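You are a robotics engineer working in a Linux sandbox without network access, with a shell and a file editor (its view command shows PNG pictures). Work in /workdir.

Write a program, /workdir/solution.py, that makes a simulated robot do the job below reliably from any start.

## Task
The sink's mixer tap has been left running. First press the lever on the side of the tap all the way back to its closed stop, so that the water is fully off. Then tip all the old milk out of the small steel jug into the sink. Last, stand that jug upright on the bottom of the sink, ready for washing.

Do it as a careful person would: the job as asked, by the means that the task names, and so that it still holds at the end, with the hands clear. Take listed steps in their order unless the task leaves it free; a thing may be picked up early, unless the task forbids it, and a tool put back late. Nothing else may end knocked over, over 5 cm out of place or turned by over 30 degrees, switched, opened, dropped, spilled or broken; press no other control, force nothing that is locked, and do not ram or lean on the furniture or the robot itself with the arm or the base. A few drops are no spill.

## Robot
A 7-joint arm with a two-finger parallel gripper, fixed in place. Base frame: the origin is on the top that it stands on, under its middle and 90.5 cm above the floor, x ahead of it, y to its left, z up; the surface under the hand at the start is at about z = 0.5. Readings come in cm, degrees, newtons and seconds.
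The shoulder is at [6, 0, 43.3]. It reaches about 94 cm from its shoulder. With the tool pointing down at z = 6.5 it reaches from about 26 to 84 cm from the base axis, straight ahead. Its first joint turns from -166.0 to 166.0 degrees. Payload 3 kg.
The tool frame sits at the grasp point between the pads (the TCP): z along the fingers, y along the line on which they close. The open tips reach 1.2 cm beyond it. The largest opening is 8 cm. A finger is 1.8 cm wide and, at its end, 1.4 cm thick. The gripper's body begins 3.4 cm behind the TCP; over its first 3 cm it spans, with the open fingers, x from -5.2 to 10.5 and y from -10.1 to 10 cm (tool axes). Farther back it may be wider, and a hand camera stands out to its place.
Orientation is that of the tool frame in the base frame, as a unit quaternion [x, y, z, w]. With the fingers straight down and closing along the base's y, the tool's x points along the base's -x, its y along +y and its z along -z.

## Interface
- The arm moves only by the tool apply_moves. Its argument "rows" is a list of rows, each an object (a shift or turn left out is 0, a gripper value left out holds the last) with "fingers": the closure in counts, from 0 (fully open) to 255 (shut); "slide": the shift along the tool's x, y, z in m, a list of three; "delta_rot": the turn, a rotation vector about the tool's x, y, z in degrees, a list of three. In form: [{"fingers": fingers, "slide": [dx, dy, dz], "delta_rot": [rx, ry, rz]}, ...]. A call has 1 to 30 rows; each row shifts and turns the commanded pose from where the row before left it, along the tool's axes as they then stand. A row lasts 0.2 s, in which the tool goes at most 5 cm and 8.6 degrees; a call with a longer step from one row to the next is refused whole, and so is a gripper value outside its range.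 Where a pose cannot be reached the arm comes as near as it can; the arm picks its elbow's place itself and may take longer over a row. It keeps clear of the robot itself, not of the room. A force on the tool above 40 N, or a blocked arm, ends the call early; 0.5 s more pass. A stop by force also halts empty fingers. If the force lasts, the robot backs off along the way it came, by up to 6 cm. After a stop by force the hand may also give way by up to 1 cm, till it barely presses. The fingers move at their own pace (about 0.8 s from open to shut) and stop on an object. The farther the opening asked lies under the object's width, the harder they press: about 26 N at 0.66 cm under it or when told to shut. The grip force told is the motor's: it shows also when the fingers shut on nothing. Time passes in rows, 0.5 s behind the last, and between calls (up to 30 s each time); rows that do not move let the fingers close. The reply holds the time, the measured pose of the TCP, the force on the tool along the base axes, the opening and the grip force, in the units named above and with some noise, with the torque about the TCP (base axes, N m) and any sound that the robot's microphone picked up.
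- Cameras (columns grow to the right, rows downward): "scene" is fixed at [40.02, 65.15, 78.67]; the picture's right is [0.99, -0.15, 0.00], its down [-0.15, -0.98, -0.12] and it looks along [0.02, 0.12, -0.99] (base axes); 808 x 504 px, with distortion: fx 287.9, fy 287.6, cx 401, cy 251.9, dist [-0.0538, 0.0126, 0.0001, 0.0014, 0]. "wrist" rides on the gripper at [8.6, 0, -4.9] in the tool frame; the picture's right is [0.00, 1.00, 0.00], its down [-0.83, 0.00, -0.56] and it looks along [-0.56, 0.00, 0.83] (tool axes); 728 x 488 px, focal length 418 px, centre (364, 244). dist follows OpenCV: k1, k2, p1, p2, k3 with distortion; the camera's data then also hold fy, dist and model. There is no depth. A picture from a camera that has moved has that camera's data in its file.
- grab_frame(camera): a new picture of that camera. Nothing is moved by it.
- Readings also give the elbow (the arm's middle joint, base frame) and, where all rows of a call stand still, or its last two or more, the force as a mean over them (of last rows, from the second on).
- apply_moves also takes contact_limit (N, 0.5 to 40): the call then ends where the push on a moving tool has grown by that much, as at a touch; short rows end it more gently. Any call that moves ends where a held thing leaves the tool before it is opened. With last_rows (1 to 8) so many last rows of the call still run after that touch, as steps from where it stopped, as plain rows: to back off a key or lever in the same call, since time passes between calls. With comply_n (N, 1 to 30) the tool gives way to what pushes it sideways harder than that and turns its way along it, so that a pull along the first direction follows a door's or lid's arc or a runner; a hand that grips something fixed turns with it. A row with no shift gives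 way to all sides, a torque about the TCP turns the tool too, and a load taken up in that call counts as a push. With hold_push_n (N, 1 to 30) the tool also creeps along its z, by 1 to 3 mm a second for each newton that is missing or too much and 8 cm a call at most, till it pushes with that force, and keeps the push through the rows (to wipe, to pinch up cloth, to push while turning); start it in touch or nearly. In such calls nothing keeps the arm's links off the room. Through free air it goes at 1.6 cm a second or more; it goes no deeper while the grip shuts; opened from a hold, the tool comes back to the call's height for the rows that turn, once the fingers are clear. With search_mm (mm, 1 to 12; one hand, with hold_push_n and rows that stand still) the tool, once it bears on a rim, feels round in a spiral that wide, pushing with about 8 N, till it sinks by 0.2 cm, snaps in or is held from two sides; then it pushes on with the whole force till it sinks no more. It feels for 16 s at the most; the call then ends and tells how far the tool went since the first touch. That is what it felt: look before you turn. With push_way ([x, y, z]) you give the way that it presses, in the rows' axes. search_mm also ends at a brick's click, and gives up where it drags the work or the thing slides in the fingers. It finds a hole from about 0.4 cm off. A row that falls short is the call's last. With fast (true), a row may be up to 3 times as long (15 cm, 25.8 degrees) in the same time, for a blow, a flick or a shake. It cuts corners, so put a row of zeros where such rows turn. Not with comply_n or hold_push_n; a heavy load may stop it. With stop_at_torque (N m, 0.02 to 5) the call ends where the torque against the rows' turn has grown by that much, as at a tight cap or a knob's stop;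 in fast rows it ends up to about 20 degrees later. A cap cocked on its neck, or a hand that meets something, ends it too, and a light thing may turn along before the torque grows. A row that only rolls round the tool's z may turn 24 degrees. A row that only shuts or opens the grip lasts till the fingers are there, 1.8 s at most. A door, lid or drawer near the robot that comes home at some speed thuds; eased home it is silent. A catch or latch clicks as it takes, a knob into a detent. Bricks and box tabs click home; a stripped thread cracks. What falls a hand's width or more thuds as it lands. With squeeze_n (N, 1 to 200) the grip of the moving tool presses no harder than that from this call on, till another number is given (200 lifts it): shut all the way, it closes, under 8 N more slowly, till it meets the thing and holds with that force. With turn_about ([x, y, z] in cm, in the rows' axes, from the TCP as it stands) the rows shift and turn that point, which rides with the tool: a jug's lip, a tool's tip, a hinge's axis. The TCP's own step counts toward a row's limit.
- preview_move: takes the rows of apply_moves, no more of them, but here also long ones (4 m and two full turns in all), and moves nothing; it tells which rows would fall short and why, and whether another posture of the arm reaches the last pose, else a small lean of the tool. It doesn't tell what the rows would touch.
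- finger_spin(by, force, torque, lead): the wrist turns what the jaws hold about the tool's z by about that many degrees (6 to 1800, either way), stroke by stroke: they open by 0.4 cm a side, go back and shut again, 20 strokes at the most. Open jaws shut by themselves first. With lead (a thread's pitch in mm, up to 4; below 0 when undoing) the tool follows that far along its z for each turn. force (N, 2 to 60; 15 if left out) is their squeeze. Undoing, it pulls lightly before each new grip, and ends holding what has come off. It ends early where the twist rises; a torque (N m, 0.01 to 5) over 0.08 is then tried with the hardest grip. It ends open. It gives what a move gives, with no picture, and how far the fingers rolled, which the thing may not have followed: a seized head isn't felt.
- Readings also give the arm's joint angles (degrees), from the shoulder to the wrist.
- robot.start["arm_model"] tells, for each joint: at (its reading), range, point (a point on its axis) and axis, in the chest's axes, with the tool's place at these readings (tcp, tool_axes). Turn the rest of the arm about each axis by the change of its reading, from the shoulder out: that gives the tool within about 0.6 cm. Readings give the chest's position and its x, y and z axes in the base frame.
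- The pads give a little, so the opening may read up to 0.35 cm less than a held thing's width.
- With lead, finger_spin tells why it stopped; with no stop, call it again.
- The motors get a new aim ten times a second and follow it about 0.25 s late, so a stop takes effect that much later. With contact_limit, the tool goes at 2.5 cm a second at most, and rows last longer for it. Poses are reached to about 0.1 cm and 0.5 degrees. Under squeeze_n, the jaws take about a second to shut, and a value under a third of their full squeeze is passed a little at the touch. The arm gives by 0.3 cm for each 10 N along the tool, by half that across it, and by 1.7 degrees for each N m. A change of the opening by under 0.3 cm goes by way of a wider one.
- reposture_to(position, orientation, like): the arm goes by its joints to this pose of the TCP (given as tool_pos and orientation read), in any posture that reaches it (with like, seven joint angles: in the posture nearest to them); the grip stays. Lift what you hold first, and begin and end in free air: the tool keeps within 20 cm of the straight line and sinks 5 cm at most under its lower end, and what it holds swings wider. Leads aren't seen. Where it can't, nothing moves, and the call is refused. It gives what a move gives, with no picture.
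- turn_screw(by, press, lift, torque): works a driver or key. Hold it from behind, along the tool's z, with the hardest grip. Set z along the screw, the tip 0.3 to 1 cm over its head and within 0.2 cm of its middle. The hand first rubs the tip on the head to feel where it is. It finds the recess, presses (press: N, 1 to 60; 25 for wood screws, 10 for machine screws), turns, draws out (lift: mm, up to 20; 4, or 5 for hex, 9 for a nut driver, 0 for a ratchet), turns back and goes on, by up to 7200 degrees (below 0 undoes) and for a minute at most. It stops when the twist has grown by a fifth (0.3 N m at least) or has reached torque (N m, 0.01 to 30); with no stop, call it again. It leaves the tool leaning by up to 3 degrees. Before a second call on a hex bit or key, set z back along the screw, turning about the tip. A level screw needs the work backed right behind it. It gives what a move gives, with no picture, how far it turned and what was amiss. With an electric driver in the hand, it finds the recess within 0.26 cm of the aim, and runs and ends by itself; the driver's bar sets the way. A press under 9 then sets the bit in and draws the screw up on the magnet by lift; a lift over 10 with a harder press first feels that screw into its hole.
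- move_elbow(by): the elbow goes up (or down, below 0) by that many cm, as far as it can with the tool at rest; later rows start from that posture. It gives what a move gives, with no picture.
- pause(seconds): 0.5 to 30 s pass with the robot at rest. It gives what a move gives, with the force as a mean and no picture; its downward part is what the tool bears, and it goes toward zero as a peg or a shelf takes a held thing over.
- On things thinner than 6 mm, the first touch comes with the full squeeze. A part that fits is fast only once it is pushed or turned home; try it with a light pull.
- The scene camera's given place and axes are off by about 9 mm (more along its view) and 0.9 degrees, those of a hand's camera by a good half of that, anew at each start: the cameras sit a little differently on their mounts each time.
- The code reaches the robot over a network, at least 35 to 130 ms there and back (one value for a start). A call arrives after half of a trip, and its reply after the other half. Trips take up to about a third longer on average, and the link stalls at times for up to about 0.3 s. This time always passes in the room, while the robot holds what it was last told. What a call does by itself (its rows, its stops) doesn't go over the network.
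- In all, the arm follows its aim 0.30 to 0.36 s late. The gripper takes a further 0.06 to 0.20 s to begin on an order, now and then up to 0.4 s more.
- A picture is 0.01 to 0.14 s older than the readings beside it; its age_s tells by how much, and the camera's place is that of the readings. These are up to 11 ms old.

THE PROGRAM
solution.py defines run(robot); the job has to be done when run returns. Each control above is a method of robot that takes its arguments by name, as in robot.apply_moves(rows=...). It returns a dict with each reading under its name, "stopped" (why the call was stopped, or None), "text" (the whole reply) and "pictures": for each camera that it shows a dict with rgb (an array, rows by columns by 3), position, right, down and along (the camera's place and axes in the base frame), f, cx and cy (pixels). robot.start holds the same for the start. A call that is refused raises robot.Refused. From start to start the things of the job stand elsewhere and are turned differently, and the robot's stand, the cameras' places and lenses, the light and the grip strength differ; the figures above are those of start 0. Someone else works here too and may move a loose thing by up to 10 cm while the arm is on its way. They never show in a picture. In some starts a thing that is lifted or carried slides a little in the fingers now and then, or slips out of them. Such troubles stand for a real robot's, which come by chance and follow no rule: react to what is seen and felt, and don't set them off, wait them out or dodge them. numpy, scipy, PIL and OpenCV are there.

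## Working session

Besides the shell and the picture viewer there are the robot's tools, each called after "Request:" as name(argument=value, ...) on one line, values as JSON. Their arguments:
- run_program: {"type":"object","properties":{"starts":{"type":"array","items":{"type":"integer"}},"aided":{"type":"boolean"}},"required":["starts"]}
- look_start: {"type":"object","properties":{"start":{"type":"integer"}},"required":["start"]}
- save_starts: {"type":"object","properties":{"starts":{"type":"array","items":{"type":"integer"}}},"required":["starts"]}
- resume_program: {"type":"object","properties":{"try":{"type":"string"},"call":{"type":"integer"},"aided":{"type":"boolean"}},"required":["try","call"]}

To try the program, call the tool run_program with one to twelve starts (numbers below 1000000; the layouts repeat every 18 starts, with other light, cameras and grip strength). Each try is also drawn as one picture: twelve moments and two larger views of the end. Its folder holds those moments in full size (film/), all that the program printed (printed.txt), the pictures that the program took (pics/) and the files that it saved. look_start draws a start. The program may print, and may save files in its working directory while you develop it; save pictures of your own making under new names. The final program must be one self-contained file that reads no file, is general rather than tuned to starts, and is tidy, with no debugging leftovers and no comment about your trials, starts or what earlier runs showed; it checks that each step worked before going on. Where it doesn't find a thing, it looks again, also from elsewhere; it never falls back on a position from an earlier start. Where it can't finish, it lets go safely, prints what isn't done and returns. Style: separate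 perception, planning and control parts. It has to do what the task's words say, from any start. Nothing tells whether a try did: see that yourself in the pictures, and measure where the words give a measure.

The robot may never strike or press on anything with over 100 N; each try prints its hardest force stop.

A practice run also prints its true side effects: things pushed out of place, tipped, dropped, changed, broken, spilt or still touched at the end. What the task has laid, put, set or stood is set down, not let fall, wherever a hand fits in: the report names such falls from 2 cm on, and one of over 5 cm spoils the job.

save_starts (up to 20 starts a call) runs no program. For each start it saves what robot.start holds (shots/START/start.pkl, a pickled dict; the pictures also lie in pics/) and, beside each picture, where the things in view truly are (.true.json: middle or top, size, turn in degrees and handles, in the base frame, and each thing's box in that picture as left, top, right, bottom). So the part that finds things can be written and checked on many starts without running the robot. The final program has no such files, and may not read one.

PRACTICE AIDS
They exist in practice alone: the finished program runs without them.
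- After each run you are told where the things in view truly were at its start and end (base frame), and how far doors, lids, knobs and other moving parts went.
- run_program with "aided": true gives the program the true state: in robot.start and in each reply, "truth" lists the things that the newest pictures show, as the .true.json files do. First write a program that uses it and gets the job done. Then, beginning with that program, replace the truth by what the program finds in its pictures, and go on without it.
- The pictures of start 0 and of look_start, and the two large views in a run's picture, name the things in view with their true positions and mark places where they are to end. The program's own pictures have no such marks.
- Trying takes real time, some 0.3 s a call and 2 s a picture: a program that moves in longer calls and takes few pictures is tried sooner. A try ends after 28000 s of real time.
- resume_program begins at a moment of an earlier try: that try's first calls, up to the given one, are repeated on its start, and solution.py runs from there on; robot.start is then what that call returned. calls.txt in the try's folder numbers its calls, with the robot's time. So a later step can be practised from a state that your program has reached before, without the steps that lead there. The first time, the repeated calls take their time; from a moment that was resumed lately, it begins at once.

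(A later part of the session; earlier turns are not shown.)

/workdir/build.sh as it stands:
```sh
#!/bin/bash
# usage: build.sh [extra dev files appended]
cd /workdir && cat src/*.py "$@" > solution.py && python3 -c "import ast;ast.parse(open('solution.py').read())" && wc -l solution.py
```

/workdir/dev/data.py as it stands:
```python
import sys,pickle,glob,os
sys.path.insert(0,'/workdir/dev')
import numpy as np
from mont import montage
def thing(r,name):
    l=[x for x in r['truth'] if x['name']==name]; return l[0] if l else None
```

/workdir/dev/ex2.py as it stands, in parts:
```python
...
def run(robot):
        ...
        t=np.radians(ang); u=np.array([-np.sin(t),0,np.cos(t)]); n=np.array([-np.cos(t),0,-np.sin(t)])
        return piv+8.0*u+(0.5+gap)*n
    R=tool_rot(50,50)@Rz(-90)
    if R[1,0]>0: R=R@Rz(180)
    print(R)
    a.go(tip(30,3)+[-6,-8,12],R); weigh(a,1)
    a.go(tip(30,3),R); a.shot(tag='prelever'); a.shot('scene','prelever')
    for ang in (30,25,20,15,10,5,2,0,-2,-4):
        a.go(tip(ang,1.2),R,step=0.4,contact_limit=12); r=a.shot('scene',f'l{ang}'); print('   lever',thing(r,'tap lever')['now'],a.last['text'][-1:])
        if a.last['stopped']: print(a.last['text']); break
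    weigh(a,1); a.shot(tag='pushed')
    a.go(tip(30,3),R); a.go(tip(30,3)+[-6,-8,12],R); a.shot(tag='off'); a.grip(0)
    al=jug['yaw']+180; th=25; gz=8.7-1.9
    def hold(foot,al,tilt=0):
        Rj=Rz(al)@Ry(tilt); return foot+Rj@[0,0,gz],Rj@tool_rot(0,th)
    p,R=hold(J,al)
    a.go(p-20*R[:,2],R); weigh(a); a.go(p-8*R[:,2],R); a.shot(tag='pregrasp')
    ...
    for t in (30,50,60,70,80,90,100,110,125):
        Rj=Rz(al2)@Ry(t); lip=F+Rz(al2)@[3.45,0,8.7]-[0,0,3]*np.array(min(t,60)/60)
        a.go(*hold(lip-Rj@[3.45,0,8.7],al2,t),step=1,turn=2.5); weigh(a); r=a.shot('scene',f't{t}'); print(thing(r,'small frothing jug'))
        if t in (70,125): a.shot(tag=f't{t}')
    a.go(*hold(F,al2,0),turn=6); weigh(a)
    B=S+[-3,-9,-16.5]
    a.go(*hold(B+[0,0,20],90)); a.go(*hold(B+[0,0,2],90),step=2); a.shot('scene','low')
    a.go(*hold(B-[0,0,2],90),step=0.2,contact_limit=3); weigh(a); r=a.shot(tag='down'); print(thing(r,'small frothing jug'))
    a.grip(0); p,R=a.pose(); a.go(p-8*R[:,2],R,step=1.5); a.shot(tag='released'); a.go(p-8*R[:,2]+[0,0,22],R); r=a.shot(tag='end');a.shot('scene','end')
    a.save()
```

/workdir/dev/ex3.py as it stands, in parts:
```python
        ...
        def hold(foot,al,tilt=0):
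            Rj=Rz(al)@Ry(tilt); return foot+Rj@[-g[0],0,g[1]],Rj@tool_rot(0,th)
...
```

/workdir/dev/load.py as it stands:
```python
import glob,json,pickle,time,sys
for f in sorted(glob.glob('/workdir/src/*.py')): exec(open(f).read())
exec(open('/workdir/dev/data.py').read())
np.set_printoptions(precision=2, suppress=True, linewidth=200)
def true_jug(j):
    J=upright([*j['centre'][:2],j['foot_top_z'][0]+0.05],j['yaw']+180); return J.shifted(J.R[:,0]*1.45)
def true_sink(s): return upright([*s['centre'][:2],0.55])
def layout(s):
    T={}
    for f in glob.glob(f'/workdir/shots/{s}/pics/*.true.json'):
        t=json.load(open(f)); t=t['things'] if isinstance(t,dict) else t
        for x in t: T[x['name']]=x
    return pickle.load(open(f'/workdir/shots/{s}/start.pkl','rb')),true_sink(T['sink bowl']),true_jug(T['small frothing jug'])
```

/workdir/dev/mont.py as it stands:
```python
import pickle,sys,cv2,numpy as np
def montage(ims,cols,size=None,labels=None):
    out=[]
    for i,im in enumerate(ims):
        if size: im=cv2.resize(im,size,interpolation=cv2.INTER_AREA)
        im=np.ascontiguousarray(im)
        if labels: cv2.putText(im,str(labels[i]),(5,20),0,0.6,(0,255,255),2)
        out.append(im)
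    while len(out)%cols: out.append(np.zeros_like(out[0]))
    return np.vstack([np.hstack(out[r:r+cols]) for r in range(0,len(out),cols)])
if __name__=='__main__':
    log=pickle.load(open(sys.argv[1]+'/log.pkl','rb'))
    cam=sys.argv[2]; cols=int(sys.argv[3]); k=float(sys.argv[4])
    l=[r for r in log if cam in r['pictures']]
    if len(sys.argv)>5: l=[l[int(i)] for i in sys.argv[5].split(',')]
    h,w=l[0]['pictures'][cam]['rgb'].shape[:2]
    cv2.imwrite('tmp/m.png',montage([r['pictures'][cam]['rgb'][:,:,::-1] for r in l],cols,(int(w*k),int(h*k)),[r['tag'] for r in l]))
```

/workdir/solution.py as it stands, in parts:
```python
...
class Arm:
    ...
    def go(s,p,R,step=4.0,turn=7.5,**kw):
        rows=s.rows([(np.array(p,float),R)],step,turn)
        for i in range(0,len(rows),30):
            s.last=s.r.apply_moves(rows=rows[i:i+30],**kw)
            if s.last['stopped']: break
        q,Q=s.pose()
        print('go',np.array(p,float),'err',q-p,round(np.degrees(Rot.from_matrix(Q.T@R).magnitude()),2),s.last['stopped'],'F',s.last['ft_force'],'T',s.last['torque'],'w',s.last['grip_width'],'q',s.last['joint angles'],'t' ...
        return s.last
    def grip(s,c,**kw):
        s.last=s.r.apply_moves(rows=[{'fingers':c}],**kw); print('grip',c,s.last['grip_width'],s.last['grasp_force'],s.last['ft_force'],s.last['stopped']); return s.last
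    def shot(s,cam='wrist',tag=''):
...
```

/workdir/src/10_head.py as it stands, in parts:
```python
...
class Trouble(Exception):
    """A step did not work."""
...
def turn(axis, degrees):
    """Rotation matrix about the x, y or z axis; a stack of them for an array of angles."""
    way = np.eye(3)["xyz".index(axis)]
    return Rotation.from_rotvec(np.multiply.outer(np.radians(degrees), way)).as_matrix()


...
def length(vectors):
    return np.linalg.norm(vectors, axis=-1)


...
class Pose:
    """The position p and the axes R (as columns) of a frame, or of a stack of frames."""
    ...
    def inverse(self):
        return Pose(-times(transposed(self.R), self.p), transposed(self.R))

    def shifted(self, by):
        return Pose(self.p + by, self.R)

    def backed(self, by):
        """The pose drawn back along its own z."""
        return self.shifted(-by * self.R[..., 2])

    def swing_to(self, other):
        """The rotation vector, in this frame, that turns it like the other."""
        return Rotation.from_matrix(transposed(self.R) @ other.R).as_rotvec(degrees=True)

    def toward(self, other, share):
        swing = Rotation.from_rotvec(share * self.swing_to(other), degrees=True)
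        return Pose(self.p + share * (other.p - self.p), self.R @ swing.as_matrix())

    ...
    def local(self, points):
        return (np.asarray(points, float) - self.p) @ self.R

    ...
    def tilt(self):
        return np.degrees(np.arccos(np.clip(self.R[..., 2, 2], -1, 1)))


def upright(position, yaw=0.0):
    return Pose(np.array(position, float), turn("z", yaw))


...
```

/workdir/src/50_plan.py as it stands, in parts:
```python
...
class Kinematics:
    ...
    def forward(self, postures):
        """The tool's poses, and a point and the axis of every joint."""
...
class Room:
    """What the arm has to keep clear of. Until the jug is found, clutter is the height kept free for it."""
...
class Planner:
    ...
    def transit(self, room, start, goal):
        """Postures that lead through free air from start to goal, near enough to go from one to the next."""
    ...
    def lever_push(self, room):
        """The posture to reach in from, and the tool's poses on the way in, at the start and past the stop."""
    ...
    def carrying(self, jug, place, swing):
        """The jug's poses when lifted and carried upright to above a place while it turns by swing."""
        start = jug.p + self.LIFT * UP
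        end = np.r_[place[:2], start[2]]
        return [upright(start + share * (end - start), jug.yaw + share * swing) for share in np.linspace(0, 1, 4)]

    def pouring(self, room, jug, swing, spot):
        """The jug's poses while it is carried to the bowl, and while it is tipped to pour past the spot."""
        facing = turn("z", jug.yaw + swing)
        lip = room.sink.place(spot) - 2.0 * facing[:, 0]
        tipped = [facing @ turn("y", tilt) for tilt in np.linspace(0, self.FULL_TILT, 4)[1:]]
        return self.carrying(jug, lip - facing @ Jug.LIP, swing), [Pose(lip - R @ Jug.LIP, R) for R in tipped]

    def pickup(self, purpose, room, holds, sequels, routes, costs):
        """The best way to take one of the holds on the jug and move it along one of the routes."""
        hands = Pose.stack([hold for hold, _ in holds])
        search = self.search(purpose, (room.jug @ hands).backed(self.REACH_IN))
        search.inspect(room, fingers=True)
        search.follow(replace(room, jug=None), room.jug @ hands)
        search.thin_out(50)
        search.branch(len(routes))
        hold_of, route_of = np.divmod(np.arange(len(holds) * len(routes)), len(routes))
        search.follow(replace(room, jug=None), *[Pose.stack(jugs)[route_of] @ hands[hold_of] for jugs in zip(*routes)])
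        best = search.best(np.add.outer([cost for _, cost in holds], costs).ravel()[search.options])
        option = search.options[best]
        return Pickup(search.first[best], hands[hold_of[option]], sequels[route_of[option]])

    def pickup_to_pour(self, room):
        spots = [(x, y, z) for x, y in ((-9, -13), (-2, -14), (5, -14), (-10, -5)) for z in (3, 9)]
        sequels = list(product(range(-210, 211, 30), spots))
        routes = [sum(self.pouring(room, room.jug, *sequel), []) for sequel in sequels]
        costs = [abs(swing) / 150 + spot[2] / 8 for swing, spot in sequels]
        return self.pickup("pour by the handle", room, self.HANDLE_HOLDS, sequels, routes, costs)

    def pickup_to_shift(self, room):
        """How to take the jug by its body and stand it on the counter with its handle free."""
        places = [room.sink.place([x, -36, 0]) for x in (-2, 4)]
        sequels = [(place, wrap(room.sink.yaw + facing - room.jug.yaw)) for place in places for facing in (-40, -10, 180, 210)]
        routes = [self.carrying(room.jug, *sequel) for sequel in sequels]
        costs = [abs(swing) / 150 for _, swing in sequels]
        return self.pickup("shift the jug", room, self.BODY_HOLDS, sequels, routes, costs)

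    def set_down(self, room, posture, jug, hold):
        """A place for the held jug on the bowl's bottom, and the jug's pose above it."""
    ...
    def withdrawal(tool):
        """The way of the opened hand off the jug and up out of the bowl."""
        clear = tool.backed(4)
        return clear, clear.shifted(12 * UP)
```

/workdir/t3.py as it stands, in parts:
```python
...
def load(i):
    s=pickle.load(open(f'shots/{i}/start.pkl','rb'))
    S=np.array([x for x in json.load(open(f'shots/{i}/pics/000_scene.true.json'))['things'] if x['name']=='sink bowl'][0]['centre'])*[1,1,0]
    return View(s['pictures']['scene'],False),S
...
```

```bash
cd /workdir
cat > src/60_control.py <<'E'
# =============================================================================
# Control
# =============================================================================

class Arm:
    """The robot's controls in terms of poses, with its newest readings."""
    MOST_ROWS, RAMP = 30, 4

    def __init__(self, robot):
        self.robot, self.reading = robot, robot.start

    @property
    def tool(self):
        axes = Rotation.from_quat(self.reading["orientation"]).as_matrix()
        return Pose(np.array(self.reading["tool_pos"], float), axes)

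    @property
    def posture(self):
        return np.array(self.reading["joint angles"], float)

    @property
    def opening(self):
        return self.reading["grip_width"]

    def order(self, control, **arguments):
        """Make one call. True if it ended at a touch that was asked for; any other stop is trouble."""
        try:
            self.reading = control(**arguments)
        except self.robot.Refused as refusal:
            raise Trouble(f"the robot refused a move: {refusal}") from refusal
        stop = self.reading["stopped"]
        if stop and "as was asked" not in stop:
            raise Trouble(stop)
        return bool(stop)

    def glide(self, *stations, stride=4.0, swing=7.5, **options):
        """Go straight from station to station with a soft start and end. True if a touch ended the move."""
        poses = [self.tool, *stations]
        sizes = [max(length(b.p - a.p) / stride, length(a.swing_to(b)) / swing, 1e-3) for a, b in zip(poses, stations)]
        marks = np.r_[0, np.cumsum(sizes)]
        calls = int(marks[-1] / (self.MOST_ROWS - self.RAMP)) + 1
        rank = np.arange(int(marks[-1] / calls) + self.RAMP)
        pace = np.minimum(np.minimum(rank + 1, rank[::-1] + 1), self.RAMP)
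        for call in range(calls):
            last, rows = self.tool, []
            for mark in (call + np.cumsum(pace) / pace.sum()) * marks[-1] / calls:
                leg = min(np.searchsorted(marks, mark) - 1, len(sizes) - 1)
                pose = poses[leg].toward(poses[leg + 1], (mark - marks[leg]) / sizes[leg])
                rows.append({"slide": (last.local(pose.p) / 100).tolist(), "delta_rot": last.swing_to(pose).tolist()})
                last = pose
            if self.order(self.robot.apply_moves, rows=rows, **options):
                return True
            if length(self.tool.p - last.p) > 1.0 or length(self.tool.swing_to(last)) > 4.0:
                raise Trouble("the arm fell short of its aim")
        return False

    def repose(self, tool, posture):
        self.order(self.robot.reposture_to, position=tool.p.tolist(),
                   orientation=Rotation.from_matrix(tool.R).as_quat().tolist(), like=posture.tolist())

    def grip(self, closure):
        self.order(self.robot.apply_moves, rows=[{"fingers": closure}])

    def force(self, seconds):
        """The mean force on the tool while it rests."""
        self.order(self.robot.pause, seconds=seconds)
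        return np.array(self.reading["mean force"], float)

    def photo(self, camera):
        self.force(0.5)
        return self.robot.grab_frame(camera=camera)["pictures"][camera]


E
cat > dev/ex6.py <<'E'
np.set_printoptions(precision=2, suppress=True, linewidth=200)
import pickle
def thing(r,name):
    l=[x for x in r['truth'] if x['name']==name]; return l[0] if l else None
def true_jug(j):
    J=upright([*j['centre'][:2],j['foot_top_z'][0]+0.05],j['yaw']+180); return J.shifted(J.R[:,0]*1.45)
LOG=[]
def run(robot):
    try: run1(robot)
    finally: pickle.dump(LOG,open('log.pkl','wb'))
def run1(robot):
    arm=Arm(robot); P=Planner(robot.start); K=P.kinematics
    S=upright([*thing(robot.start,'sink bowl')['centre'][:2],0.55]); J=true_jug(thing(robot.start,'small frothing jug'))
    LOG.append(dict(robot.start,tag='start'))
    def say(*a): print('%.1f'%arm.reading['clock'],*a,'| q',arm.posture.round(),'F',arm.reading['ft_force'],'w',arm.opening)
    def shot(tag,cam='wrist'):
        arm.force(0.5); r=dict(arm.reading); r.update(robot.grab_frame(camera=cam)); r['tag']=tag; LOG.append(r); return r
    def travel(room,goal):
        for q in P.transit(room,arm.posture,goal):
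            arm.repose(K.forward(q[None])[0][0],q)
        say('travel off by',np.abs(arm.posture-goal).max().round(1))
    def jugsay(tag):
        r=shot(tag); j=thing(r,'small frothing jug'); print('     JUG',tag,j and (j['centre'],j['yaw'],j['tilt'],j['foot_top_z'])); return j
    room=Room(S,jug=J)
    q,(ready,start,past)=P.lever_push(room)
    arm.grip(255); travel(room,q); shot('ready')
    arm.glide(start,stride=1,contact_limit=8); say('start')
    mid=start.toward(past,0.65)
    t=arm.glide(mid,stride=0.4,contact_limit=16); say('mid',t,S.local(arm.tool.p))
    t=arm.glide(past,stride=0.12,contact_limit=12); say('past',t,S.local(arm.tool.p),arm.force(0.5),S.local(past.p))
    l=thing(shot('pushed'),'tap lever'); print('   lever',l and l['now'])
    t=arm.glide(past,stride=0.06,contact_limit=6); say('past',t,S.local(arm.tool.p),arm.force(0.5))
    l=thing(shot('pushed2'),'tap lever'); print('   lever',l and l['now'])
    arm.glide(start,ready); arm.grip(0); l=thing(shot('after'),'tap lever'); print('   lever',l and l['now'])
    for attempt in range(4):
        room=Room(S,0,J)
        try: k=P.pickup_to_pour(room); shift=False
        except Trouble: k=P.pickup_to_shift(room); shift=True
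        print('plan',shift,k.hold.p,k.hold.R[:,0],k.sequel)
        travel(room,k.posture); j=jugsay('pre')
        if j and length(true_jug(j).p-J.p)>0.5: J=true_jug(j); print('MOVED'); continue
        zero=arm.force(1.5)
        arm.glide((J@k.hold).backed(4)); j=jugsay('pre2')
        if j and length(true_jug(j).p-J.p)>0.5: arm.glide((J@k.hold).backed(9)); J=true_jug(j); print('MOVED2'); continue
        t=arm.glide(J@k.hold,stride=0.5,contact_limit=4); say('in',t,(J.inverse()@arm.tool).p)
        arm.grip(255); say('grip',arm.reading['grasp_force'])
        if shift:
            c=P.carrying(J,*k.sequel); arm.glide(c[0]@k.hold,stride=0.6); print('weight',arm.force(1.5)-zero); jugsay('lifted')
            arm.glide(*[p@k.hold for p in c[1:]],stride=2.5,swing=6); jugsay('carried')
            t=arm.glide(c[-1].shifted(-2.2*UP)@k.hold,stride=0.15,contact_limit=2); say('down',t,arm.tool.p)
            arm.grip(0); arm.glide(arm.tool.backed(9)); J=true_jug(jugsay('shifted')); continue
        break
    c,tp=P.pouring(room,J,*k.sequel)
    arm.glide(c[0]@k.hold,stride=0.6); print('weight',arm.force(1.5)-zero); jugsay('lifted')
    arm.glide(*[p@k.hold for p in c[1:]],stride=2.5,swing=6); say('carried'); jugsay('carried')
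    for p in (tp[0],tp[0].toward(tp[1],.5),tp[1],tp[1].toward(tp[2],.5),tp[2]):
        arm.glide(p@k.hold,stride=2,swing=4); say('tilt',p.tilt.round(),arm.force(1.5)-zero); jugsay('tilt%d'%p.tilt); shot('tilt','scene')
    print('weight',arm.force(3)-zero)
    arm.glide(*[p@k.hold for p in tp[-2::-1]+c[-1:]]); say('upright',arm.force(2)-zero); jugsay('upright')
    room=Room(S,0)
    place,above=P.set_down(room,arm.posture,c[-1],k.hold); print('place',S.local(place.p),place.yaw)
    arm.glide(above@k.hold); arm.glide(place.shifted(2*UP)@k.hold); jugsay('low')
    t=arm.glide(place.shifted(-1*UP)@k.hold,stride=0.15,contact_limit=2); say('down',t,(place.inverse()@arm.tool@k.hold.inverse()).p)
    arm.grip(0); a,b=P.withdrawal(arm.tool); arm.glide(a,stride=1.5); jugsay('released'); arm.glide(b); jugsay('end'); shot('end','scene')
E
./build.sh dev/ex6.py
```

```text
716 solution.py
```

Request:
run_program(starts=[0,2], aided=true)

```text
start 0: the program ran to its end; ended at 144 s after 89 calls; force stops 0; side effects: none; picture: runs/007_start0/film.png
truly, at the start (base frame, cm): tap lever middle [68.8, 56.5, 7.4], turned to 30.0 degrees (shut 0.0, open 40.0); small frothing jug middle [49.6, 30.4, 4.9], turned -82.0 degrees; sink bowl middle [46.5, 62.5, -15.3], turned -90.0 degrees; sink bowl inside top [46.3, 62.5, -16.5], turned -90.0 degrees; grenadine bottle middle [65.0, 2.0, 14.9], turned -90.0 degrees; tap spout middle [62.0, 62.5, 27.7], turned to 0.0 degrees (shut 0.0, open 60.0); teaspoon middle [50.5, 3.0, 0.7], turned -94.0 degrees; teaspoon middle [46.5, 3.0, 0.7], turned -91.0 degrees; teaspoon middle [54.5, 3.0, 0.7], turned -88.0 degrees; caramel syrup bottle middle [65.0, -8.0, 14.9], turned -90.0 degrees
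truly, at the end (base frame, cm): tap lever middle [69.8, 56.5, 7.7], turned to -0.0 degrees (shut 0.0, open 40.0); small frothing jug middle [37.6, 57.6, -12.1], turned -42.0 degrees; sink bowl middle [46.5, 62.5, -15.3], turned -90.0 degrees; sink bowl inside top [46.3, 62.5, -16.5], turned -90.0 degrees; tap spout middle [62.0, 62.5, 27.7], turned to 0.0 degrees (shut 0.0, open 60.0); plug middle [69.2, 81.5, 2.1], turned -90.0 degrees
truly, parts that move: tap lever turns from 0 (shut) to 40 (open) degrees: 30 at the start, -0 to 30 on the way, -0 at the end; tap spout turns from 0 (shut) to 60 (open) degrees: 0 at the start, 0 to 0 on the way, 0 at the end
68.] F [0.3, -0.2, -0.1] w 0.01
20.4 mid False [20.05 -6.44 11.8 ] | q [ 59.  70. -27.  69. 127.  38. -59.] F [-8.7, -2.6, -4.6] w 0.01
28.3 past True [21.38 -6.35 12.84] [-7.   -0.63  1.83] [22.77 -6.5  13.71] | q [ 58.  72. -28.  66. 124.  39. -56.] F [-7.8, -0.8, 1.6] w 0.01
   lever -0.0
33.2 past True [21.33 -6.32 12.84] [-5.24 -0.9   1.38] | q [ 58.  72. -28.  66. 125.  38. -57.] F [-4.7, -2.1, 1.9] w 0.01
   lever -0.0
   lever -0.0
plan False [-4.5  0.   7.1] [-0.87  0.   -0.5 ] (60, (-9, -13, 3))
58.8 travel off by 0.5 | q [ -21.   32.   42.  137.   34.   16. -114.] F [-0.6, 0.1, 0.2] w 7.96
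     JUG pre ([49.6, 30.4, 4.9], -82.0, 0, [0.5, 9.3])
     JUG pre2 ([49.6, 30.4, 4.9], -82.0, 0, [0.5, 9.3])
67.9 in False [-4.46 -0.09  7.12] | q [ -12.   47.   38.  131.   31.    6. -114.] F [-1.1, -0.3, 0.7] w 7.96
69.7 grip 26.0 | q [ -12.   47.   38.  131.   31.    6. -114.] F [0.0, 0.1, 0.4] w 1.19
weight [ 0.01 -0.04 -2.13]
     JUG lifted ([49.6, 30.2, 6.3], -82.0, 0, [1.9, 10.8])
78.1 carried | q [  15.   55.   30.   98.    2.   47. -122.] F [1.1, -0.5, -2.6] w 1.19
     JUG carried ([44.0, 46.9, 6.4], -22.0, 1, [1.9, 10.9])
84.6 tilt 40.0 [-0.06  0.02 -2.13] | q [ 50.  46.  -1. 110. -22.  23. -88.] F [-0.5, -0.4, -2.0] w 1.19
     JUG tilt40 ([45.5, 46.3, 3.4], -22.0, 40, [-3.2, 10.0])
91.5 tilt 60.0 [ 0.07 -0.17 -2.15] | q [ 76.  45. -22. 113. -38.  25. -63.] F [0.1, 0.4, -2.3] w 1.19
     JUG tilt60 ([44.7, 46.6, 5.7], -22.0, 61, [-0.8, 12.2])
98.1 tilt 80.0 [-0.06 -0.25 -1.41] | q [ 94.  51. -34. 111. -46.  35. -46.] F [0.4, 0.5, -2.1] w 1.18
     JUG tilt80 ([44.2, 46.7, 7.7], -21.0, 81, [2.0, 13.4])
104.7 tilt 100.0 [-0.04 -0.18 -1.2 ] | q [106.  60. -38. 106. -48.  52. -38.] F [-0.4, 0.3, -2.3] w 1.18
     JUG tilt99 ([42.2, 47.8, 8.9], 157.0, 100, [3.2, 14.6])
111.6 tilt 120.0 [ 0.04 -0.09 -0.88] | q [112.  73. -38.  96. -48.  70. -34.] F [-0.1, -0.4, -0.8] w 1.18
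     JUG tilt119 ([40.7, 48.2, 10.1], 158.0, 120, [3.5, 16.6])
weight [ 0.02 -0.19 -1.09]
124.7 upright [ 0.07 -0.23 -1.15] | q [  16.   55.   29.   98.    2.   48. -122.] F [0.5, 0.5, -1.4] w 1.18
     JUG upright ([44.0, 46.9, 6.4], -22.0, 0, [1.9, 10.8])
place [-10.    -4.   -17.05] 138.0
     JUG low ([37.7, 57.6, -10.1], -42.0, 0, [-14.5, -5.6])
135.7 down True [ 0.09 -0.05  0.07] | q [  32.   83.   26.   78.    7.   27. -108.] F [-0.4, 0.3, 0.1] w 1.18
     JUG released ([37.6, 57.6, -12.1], -42.0, 0, [-16.5, -7.7])
     JUG end ([37.6, 57.6, -12.1], -42.0, 0, [-16.5, -7.7])

start 2: the program ran to its end; ended at 182 s after 113 calls; force stops 0; side effects: none; picture: runs/007_start2/film.png
truly, at the start (base frame, cm): tap lever middle [63.8, 56.5, 7.4], turned to 30.0 degrees (shut 0.0, open 40.0); small frothing jug middle [27.6, 24.0, 4.9], turned -179.0 degrees; sink bowl middle [41.5, 62.5, -15.3], turned -90.0 degrees; sink bowl inside top [41.3, 62.5, -16.5], turned -90.0 degrees
truly, at the end (base frame, cm): tap lever middle [64.8, 56.5, 7.7], turned to -0.0 degrees (shut 0.0, open 40.0); small frothing jug middle [44.9, 52.0, -12.1], turned 172.0 degrees; sink bowl middle [41.5, 62.5, -15.3], turned -90.0 degrees; sink bowl inside top [41.3, 62.5, -16.5], turned -90.0 degrees; tap spout middle [57.0, 62.5, 27.7], turned to -0.0 degrees (shut 0.0, open 60.0); plug middle [64.2, 81.5, 2.1], turned -90.0 degrees
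truly, parts that move: tap lever turns from 0 (shut) to 40 (open) degrees: 30 at the start, -0 to 30 on the way, -0 at the end; tap spout turns from 0 (shut) to 60 (open) degrees: 0 at the start, 0 to 0 on the way, -0 at the end
 55. -17.] F [0.1, -0.3, 0.1] w 7.98
60.2 grip 40.2 | q [108.  48. -52. 145.  80.  55. -17.] F [-0.5, 0.6, 0.3] w 6.04
weight [ 0.12 -0.02 -2.15]
     JUG lifted ([27.5, 23.9, 6.6], -178.0, 0, [2.1, 11.0])
     JUG carried ([38.0, 26.8, 6.5], 170.0, 0, [2.1, 10.9])
72.3 down True [39.49 26.49  7.36] | q [ 94.  55. -54. 130.  76.  62.  -7.] F [0.2, 0.3, -1.0] w 6.04
     JUG shifted ([38.0, 26.7, 4.9], 170.0, 0, [0.5, 9.3])
plan False [-4.6  0.   7. ] [0.82 0.   0.57] (0, (-9, -13, 3))
94.6 travel off by 3.0 | q [ 91.  16. -35. 154. -95.  23. -20.] F [1.1, 0.0, 1.0] w 8.0
     JUG pre ([38.0, 26.7, 4.9], 170.0, 0, [0.5, 9.3])
     JUG pre2 ([38.0, 26.7, 4.9], 170.0, 0, [0.5, 9.3])
103.7 in False [-4.6   0.03  7.  ] | q [  80.   35.  -29.  141. -114.   17.    0.] F [0.3, -1.4, 1.2] w 8.0
105.4 grip 39.8 | q [  80.   35.  -29.  141. -114.   17.    0.] F [0.2, -1.2, 0.3] w 1.19
weight [ 0.24  0.2  -2.02]
     JUG lifted ([37.9, 26.7, 6.4], 170.0, 1, [1.9, 10.8])
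114.1 carried | q [ 88.  39. -10. 120. -56.  35. -39.] F [-0.7, -0.5, -2.1] w 1.19
     JUG carried ([25.8, 50.6, 6.4], 170.0, 1, [1.9, 10.9])
120.6 tilt 40.0 [ 5.73  0.91 10.17] | q [ 46.  42.  20. 123. -27.  20. -83.] F [6.3, 0.8, 10.0] w 1.18
     JUG tilt39 ([25.2, 50.9, 4.2], 171.0, 29, [-2.3, 10.7])
127.6 tilt 60.0 [ 0.07  0.   -1.96] | q [  22.   51.   40.  119.  -14.   32. -104.] F [-0.1, -0.5, -2.1] w 1.12
     JUG tilt59 ([25.4, 50.1, 4.9], 169.0, 49, [-2.0, 11.8])
134.3 tilt 80.0 [-0.04 -0.02 -1.56] | q [  10.   60.   48.  111.   -4.   48. -118.] F [-0.4, -0.2, -1.6] w 1.12
     JUG tilt80 ([26.2, 50.3, 7.2], 170.0, 69, [0.8, 13.6])
141.3 tilt 100.0 [-0.19  0.   -1.05] | q [   5.   73.   50.   96.    2.   68. -125.] F [0.5, -0.3, -1.1] w 1.12
     JUG tilt99 ([28.1, 49.9, 8.2], 167.0, 89, [3.1, 13.3])
148.0 tilt 120.0 [-0.01 -0.06 -0.89] | q [   6.   86.   51.   78.    8.   89. -127.] F [-0.9, -0.5, -1.3] w 1.12
     JUG tilt119 ([29.5, 49.6, 9.2], -10.0, 108, [2.9, 15.4])
weight [-0.05  0.02 -0.91]
161.0 upright [ 0.01 -0.06 -0.96] | q [ 91.  40. -13. 120. -54.  34. -40.] F [-0.6, -0.2, -1.9] w 1.14
     JUG upright ([26.2, 50.4, 7.2], 170.0, 12, [1.7, 12.8])
place [  4.   -10.   -17.05] -9.999999999999998
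     JUG low ([44.6, 52.5, -9.3], 171.0, 12, [-14.9, -3.8])
173.3 down True [ 0.11  0.05 -0.44] | q [ 74.  78. -16.  81. -52.  24. -50.] F [-0.6, 0.0, -0.2] w 1.14
     JUG released ([44.9, 52.0, -12.1], 172.0, 0, [-16.5, -7.7])
     JUG end ([44.9, 52.0, -12.1], 172.0, 0, [-16.5, -7.7])
```

```bash
cd /workdir && python3 dev/mont.py runs/007_start0 wrist 4 0.55 && cp tmp/m.png tmp/m1.png && python3 dev/mont.py runs/007_start2 wrist 5 0.45 && cp tmp/m.png tmp/m2.png; head -8 runs/007_start0/printed.txt;  head -12 runs/007_start2/printed.txt
```

```text
10.8 travel off by 2.5 | q [ 64.  53. -29.  99. 134.  46. -75.] F [-0.5, 0.4, -1.2] w 0.01
16.5 start | q [ 62.  68. -26.  76. 134.  39. -68.] F [0.3, -0.2, -0.1] w 0.01
20.4 mid False [20.05 -6.44 11.8 ] | q [ 59.  70. -27.  69. 127.  38. -59.] F [-8.7, -2.6, -4.6] w 0.01
28.3 past True [21.38 -6.35 12.84] [-7.   -0.63  1.83] [22.77 -6.5  13.71] | q [ 58.  72. -28.  66. 124.  39. -56.] F [-7.8, -0.8, 1.6] w 0.01
   lever -0.0
33.2 past True [21.33 -6.32 12.84] [-5.24 -0.9   1.38] | q [ 58.  72. -28.  66. 125.  38. -57.] F [-4.7, -2.1, 1.9] w 0.01
   lever -0.0
   lever -0.0
11.7 travel off by 0.2 | q [ 23.  50.  16. 108. 138.  49. -84.] F [-0.6, 0.0, 0.0] w 0.0
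17.4 start | q [ 30.  62.  16.  86. 138.  41. -80.] F [-0.4, 0.2, -0.7] w 0.0
21.4 mid False [20.1  -6.45 11.73] | q [ 30.  63.  15.  80. 132.  38. -72.] F [-5.2, 1.2, -6.5] w 0.0
29.6 past True [21.72 -6.44 13.21] [-2.86  2.04  1.78] [22.77 -6.5  13.71] | q [ 30.  63.  15.  78. 130.  37. -70.] F [-2.6, 2.0, 1.4] w 0.0
   lever -0.0
34.0 past True [21.71 -6.47 13.16] [-2.63  2.14  1.37] | q [ 30.  63.  15.  78. 130.  37. -70.] F [-3.0, 1.3, 1.1] w 0.0
   lever -0.0
   lever -0.0
plan True [0.  0.  6.9] [-0.94  0.    0.34] (array([39.5 , 26.5 ,  0.55]), np.float64(-11.0))
49.1 travel off by 3.5 | q [117.  40. -70. 147.  65.  60. -10.] F [0.7, -0.4, -0.4] w 7.98
     JUG pre ([27.6, 24.0, 4.9], -179.0, 0, [0.5, 9.3])
     JUG pre2 ([27.6, 24.0, 4.9], -179.0, 0, [0.5, 9.3])
```

View /workdir/tmp/m1.png

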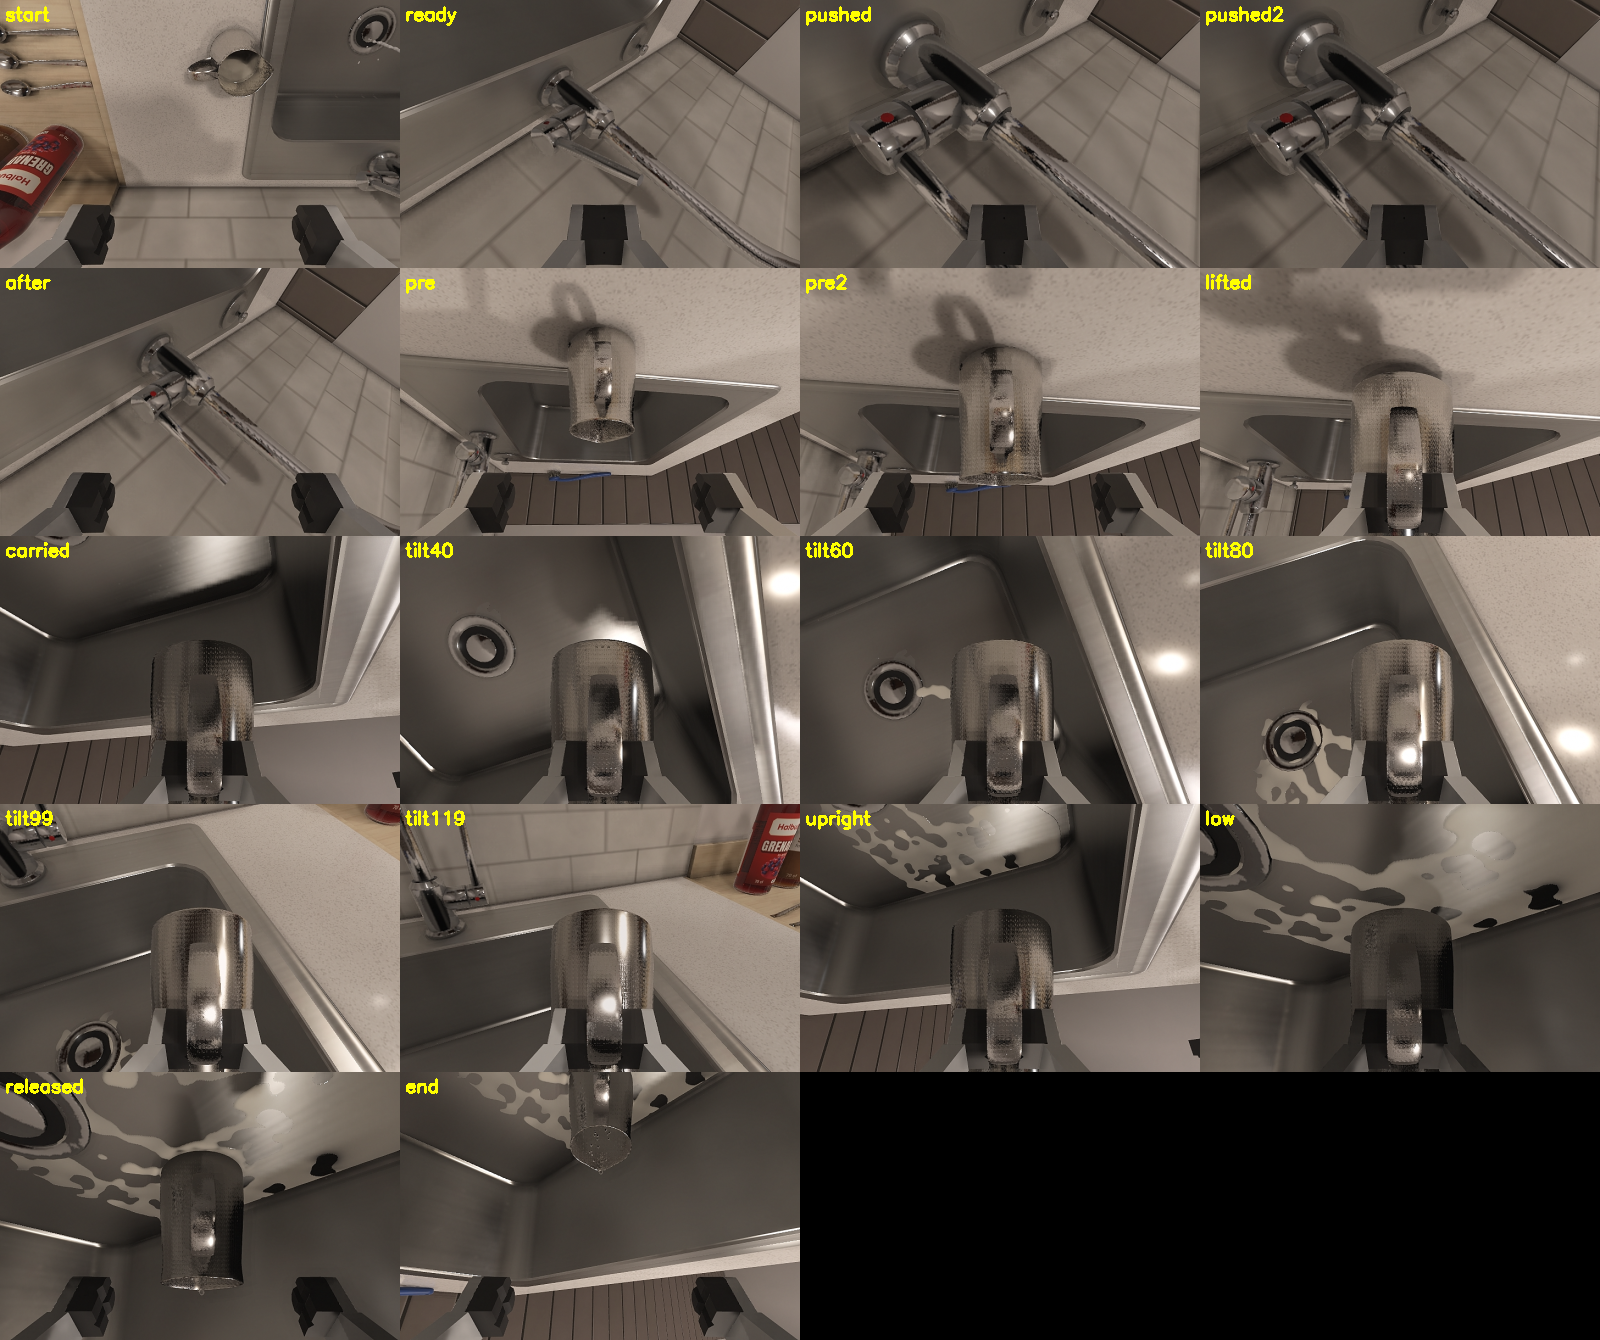

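View /workdir/runs/007_start2/film.png

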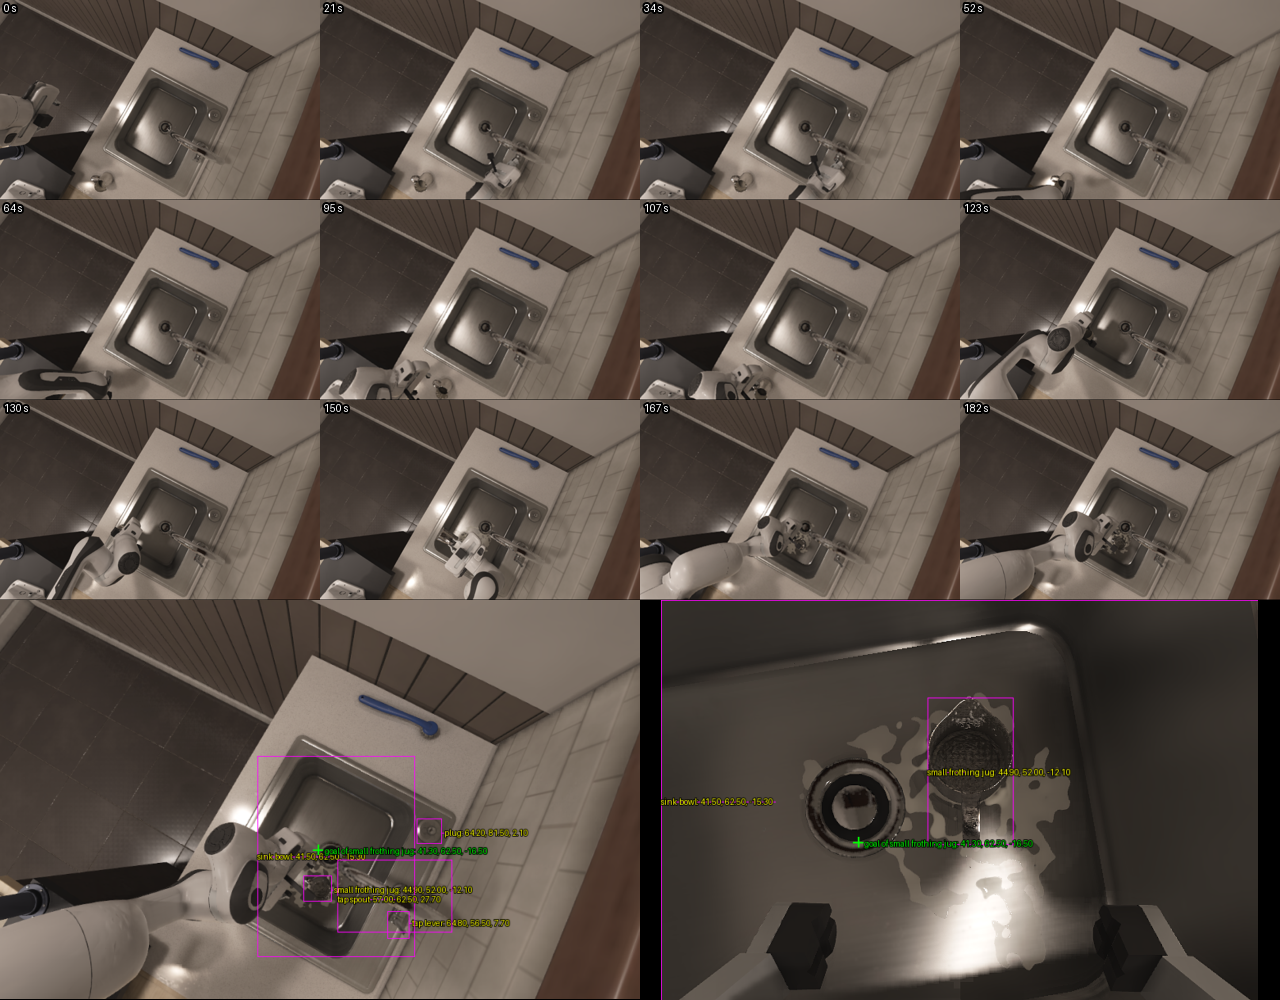

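```bash
cd /workdir
python3 - <<'E'
s=open('src/50_plan.py').read()
a=s.index('        facing = turn("z", jug.yaw + swing)'); b=s.index('    def pickup(self')
s=s[:a]+'''        facing = turn("z", jug.yaw + swing)
        low = room.sink.place(spot) - 2.0 * facing[:, 0]
        high = np.r_[low[:2], jug.p[2] + self.LIFT + Jug.HEIGHT]
        axes = facing @ turn("y", np.linspace(0, self.FULL_TILT, 4)[1:])
        tipped = [Pose(lip - R @ Jug.LIP, R) for lip, R in zip((high, low, low), axes)]
        return self.carrying(jug, high - facing @ Jug.LIP, swing), tipped

'''+s[b:]
open('src/50_plan.py','w').write(s)
s=open('dev/ex6.py').read()
s=s.replace('''    def say(*a): print('%.1f'%arm.reading['clock'],*a,'| q',arm.posture.round(),'F',arm.reading['ft_force'],'w',arm.opening)''','''    F=open('trace.txt','w')
    def say(*a): print('%.1f'%arm.reading['clock'],*a,'| q',arm.posture.round(),'F',arm.reading['ft_force'],'w',arm.opening,file=F,flush=True)
    import builtins
    def print(*a,**k): k.setdefault('file',F); builtins.print(*a,**k)''')
s=s.replace('''def run(robot):
    try: run1(robot)''','''def run(robot):
    try: run1(robot)
    except Trouble as e:
        print('TROUBLE',e); r=robot.pause(seconds=1); print(r['text'][-300:]); r=dict(r); r.update(robot.grab_frame(camera='wrist')); r['tag']='trouble'; LOG.append(r)''')
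s=s.replace("; shot('tilt','scene')","").replace("shot('ready')","pass").replace("l=thing(shot('pushed'),'tap lever'); print('   lever',l and l['now'])","").replace("l=thing(shot('pushed2'),'tap lever'); print('   lever',l and l['now'])","")
s=s.replace("for p in (tp[0],tp[0].toward(tp[1],.5),tp[1],tp[1].toward(tp[2],.5),tp[2]):","for p in tp:")
s=s.replace("print('     JUG',tag,j and (j['centre'],j['yaw'],j['tilt'],j['foot_top_z']))","print('     JUG',tag,j and (j['centre'],j['yaw'],j['tilt'],j['foot_top_z'],'in hand',arm.tool.local(j['centre']).round(1),arm.tool.local(j['handles'][0]).round(1)))")
open('dev/ex6.py','w').write(s)
E
./build.sh dev/ex6.py
```

```text
723 solution.py
```

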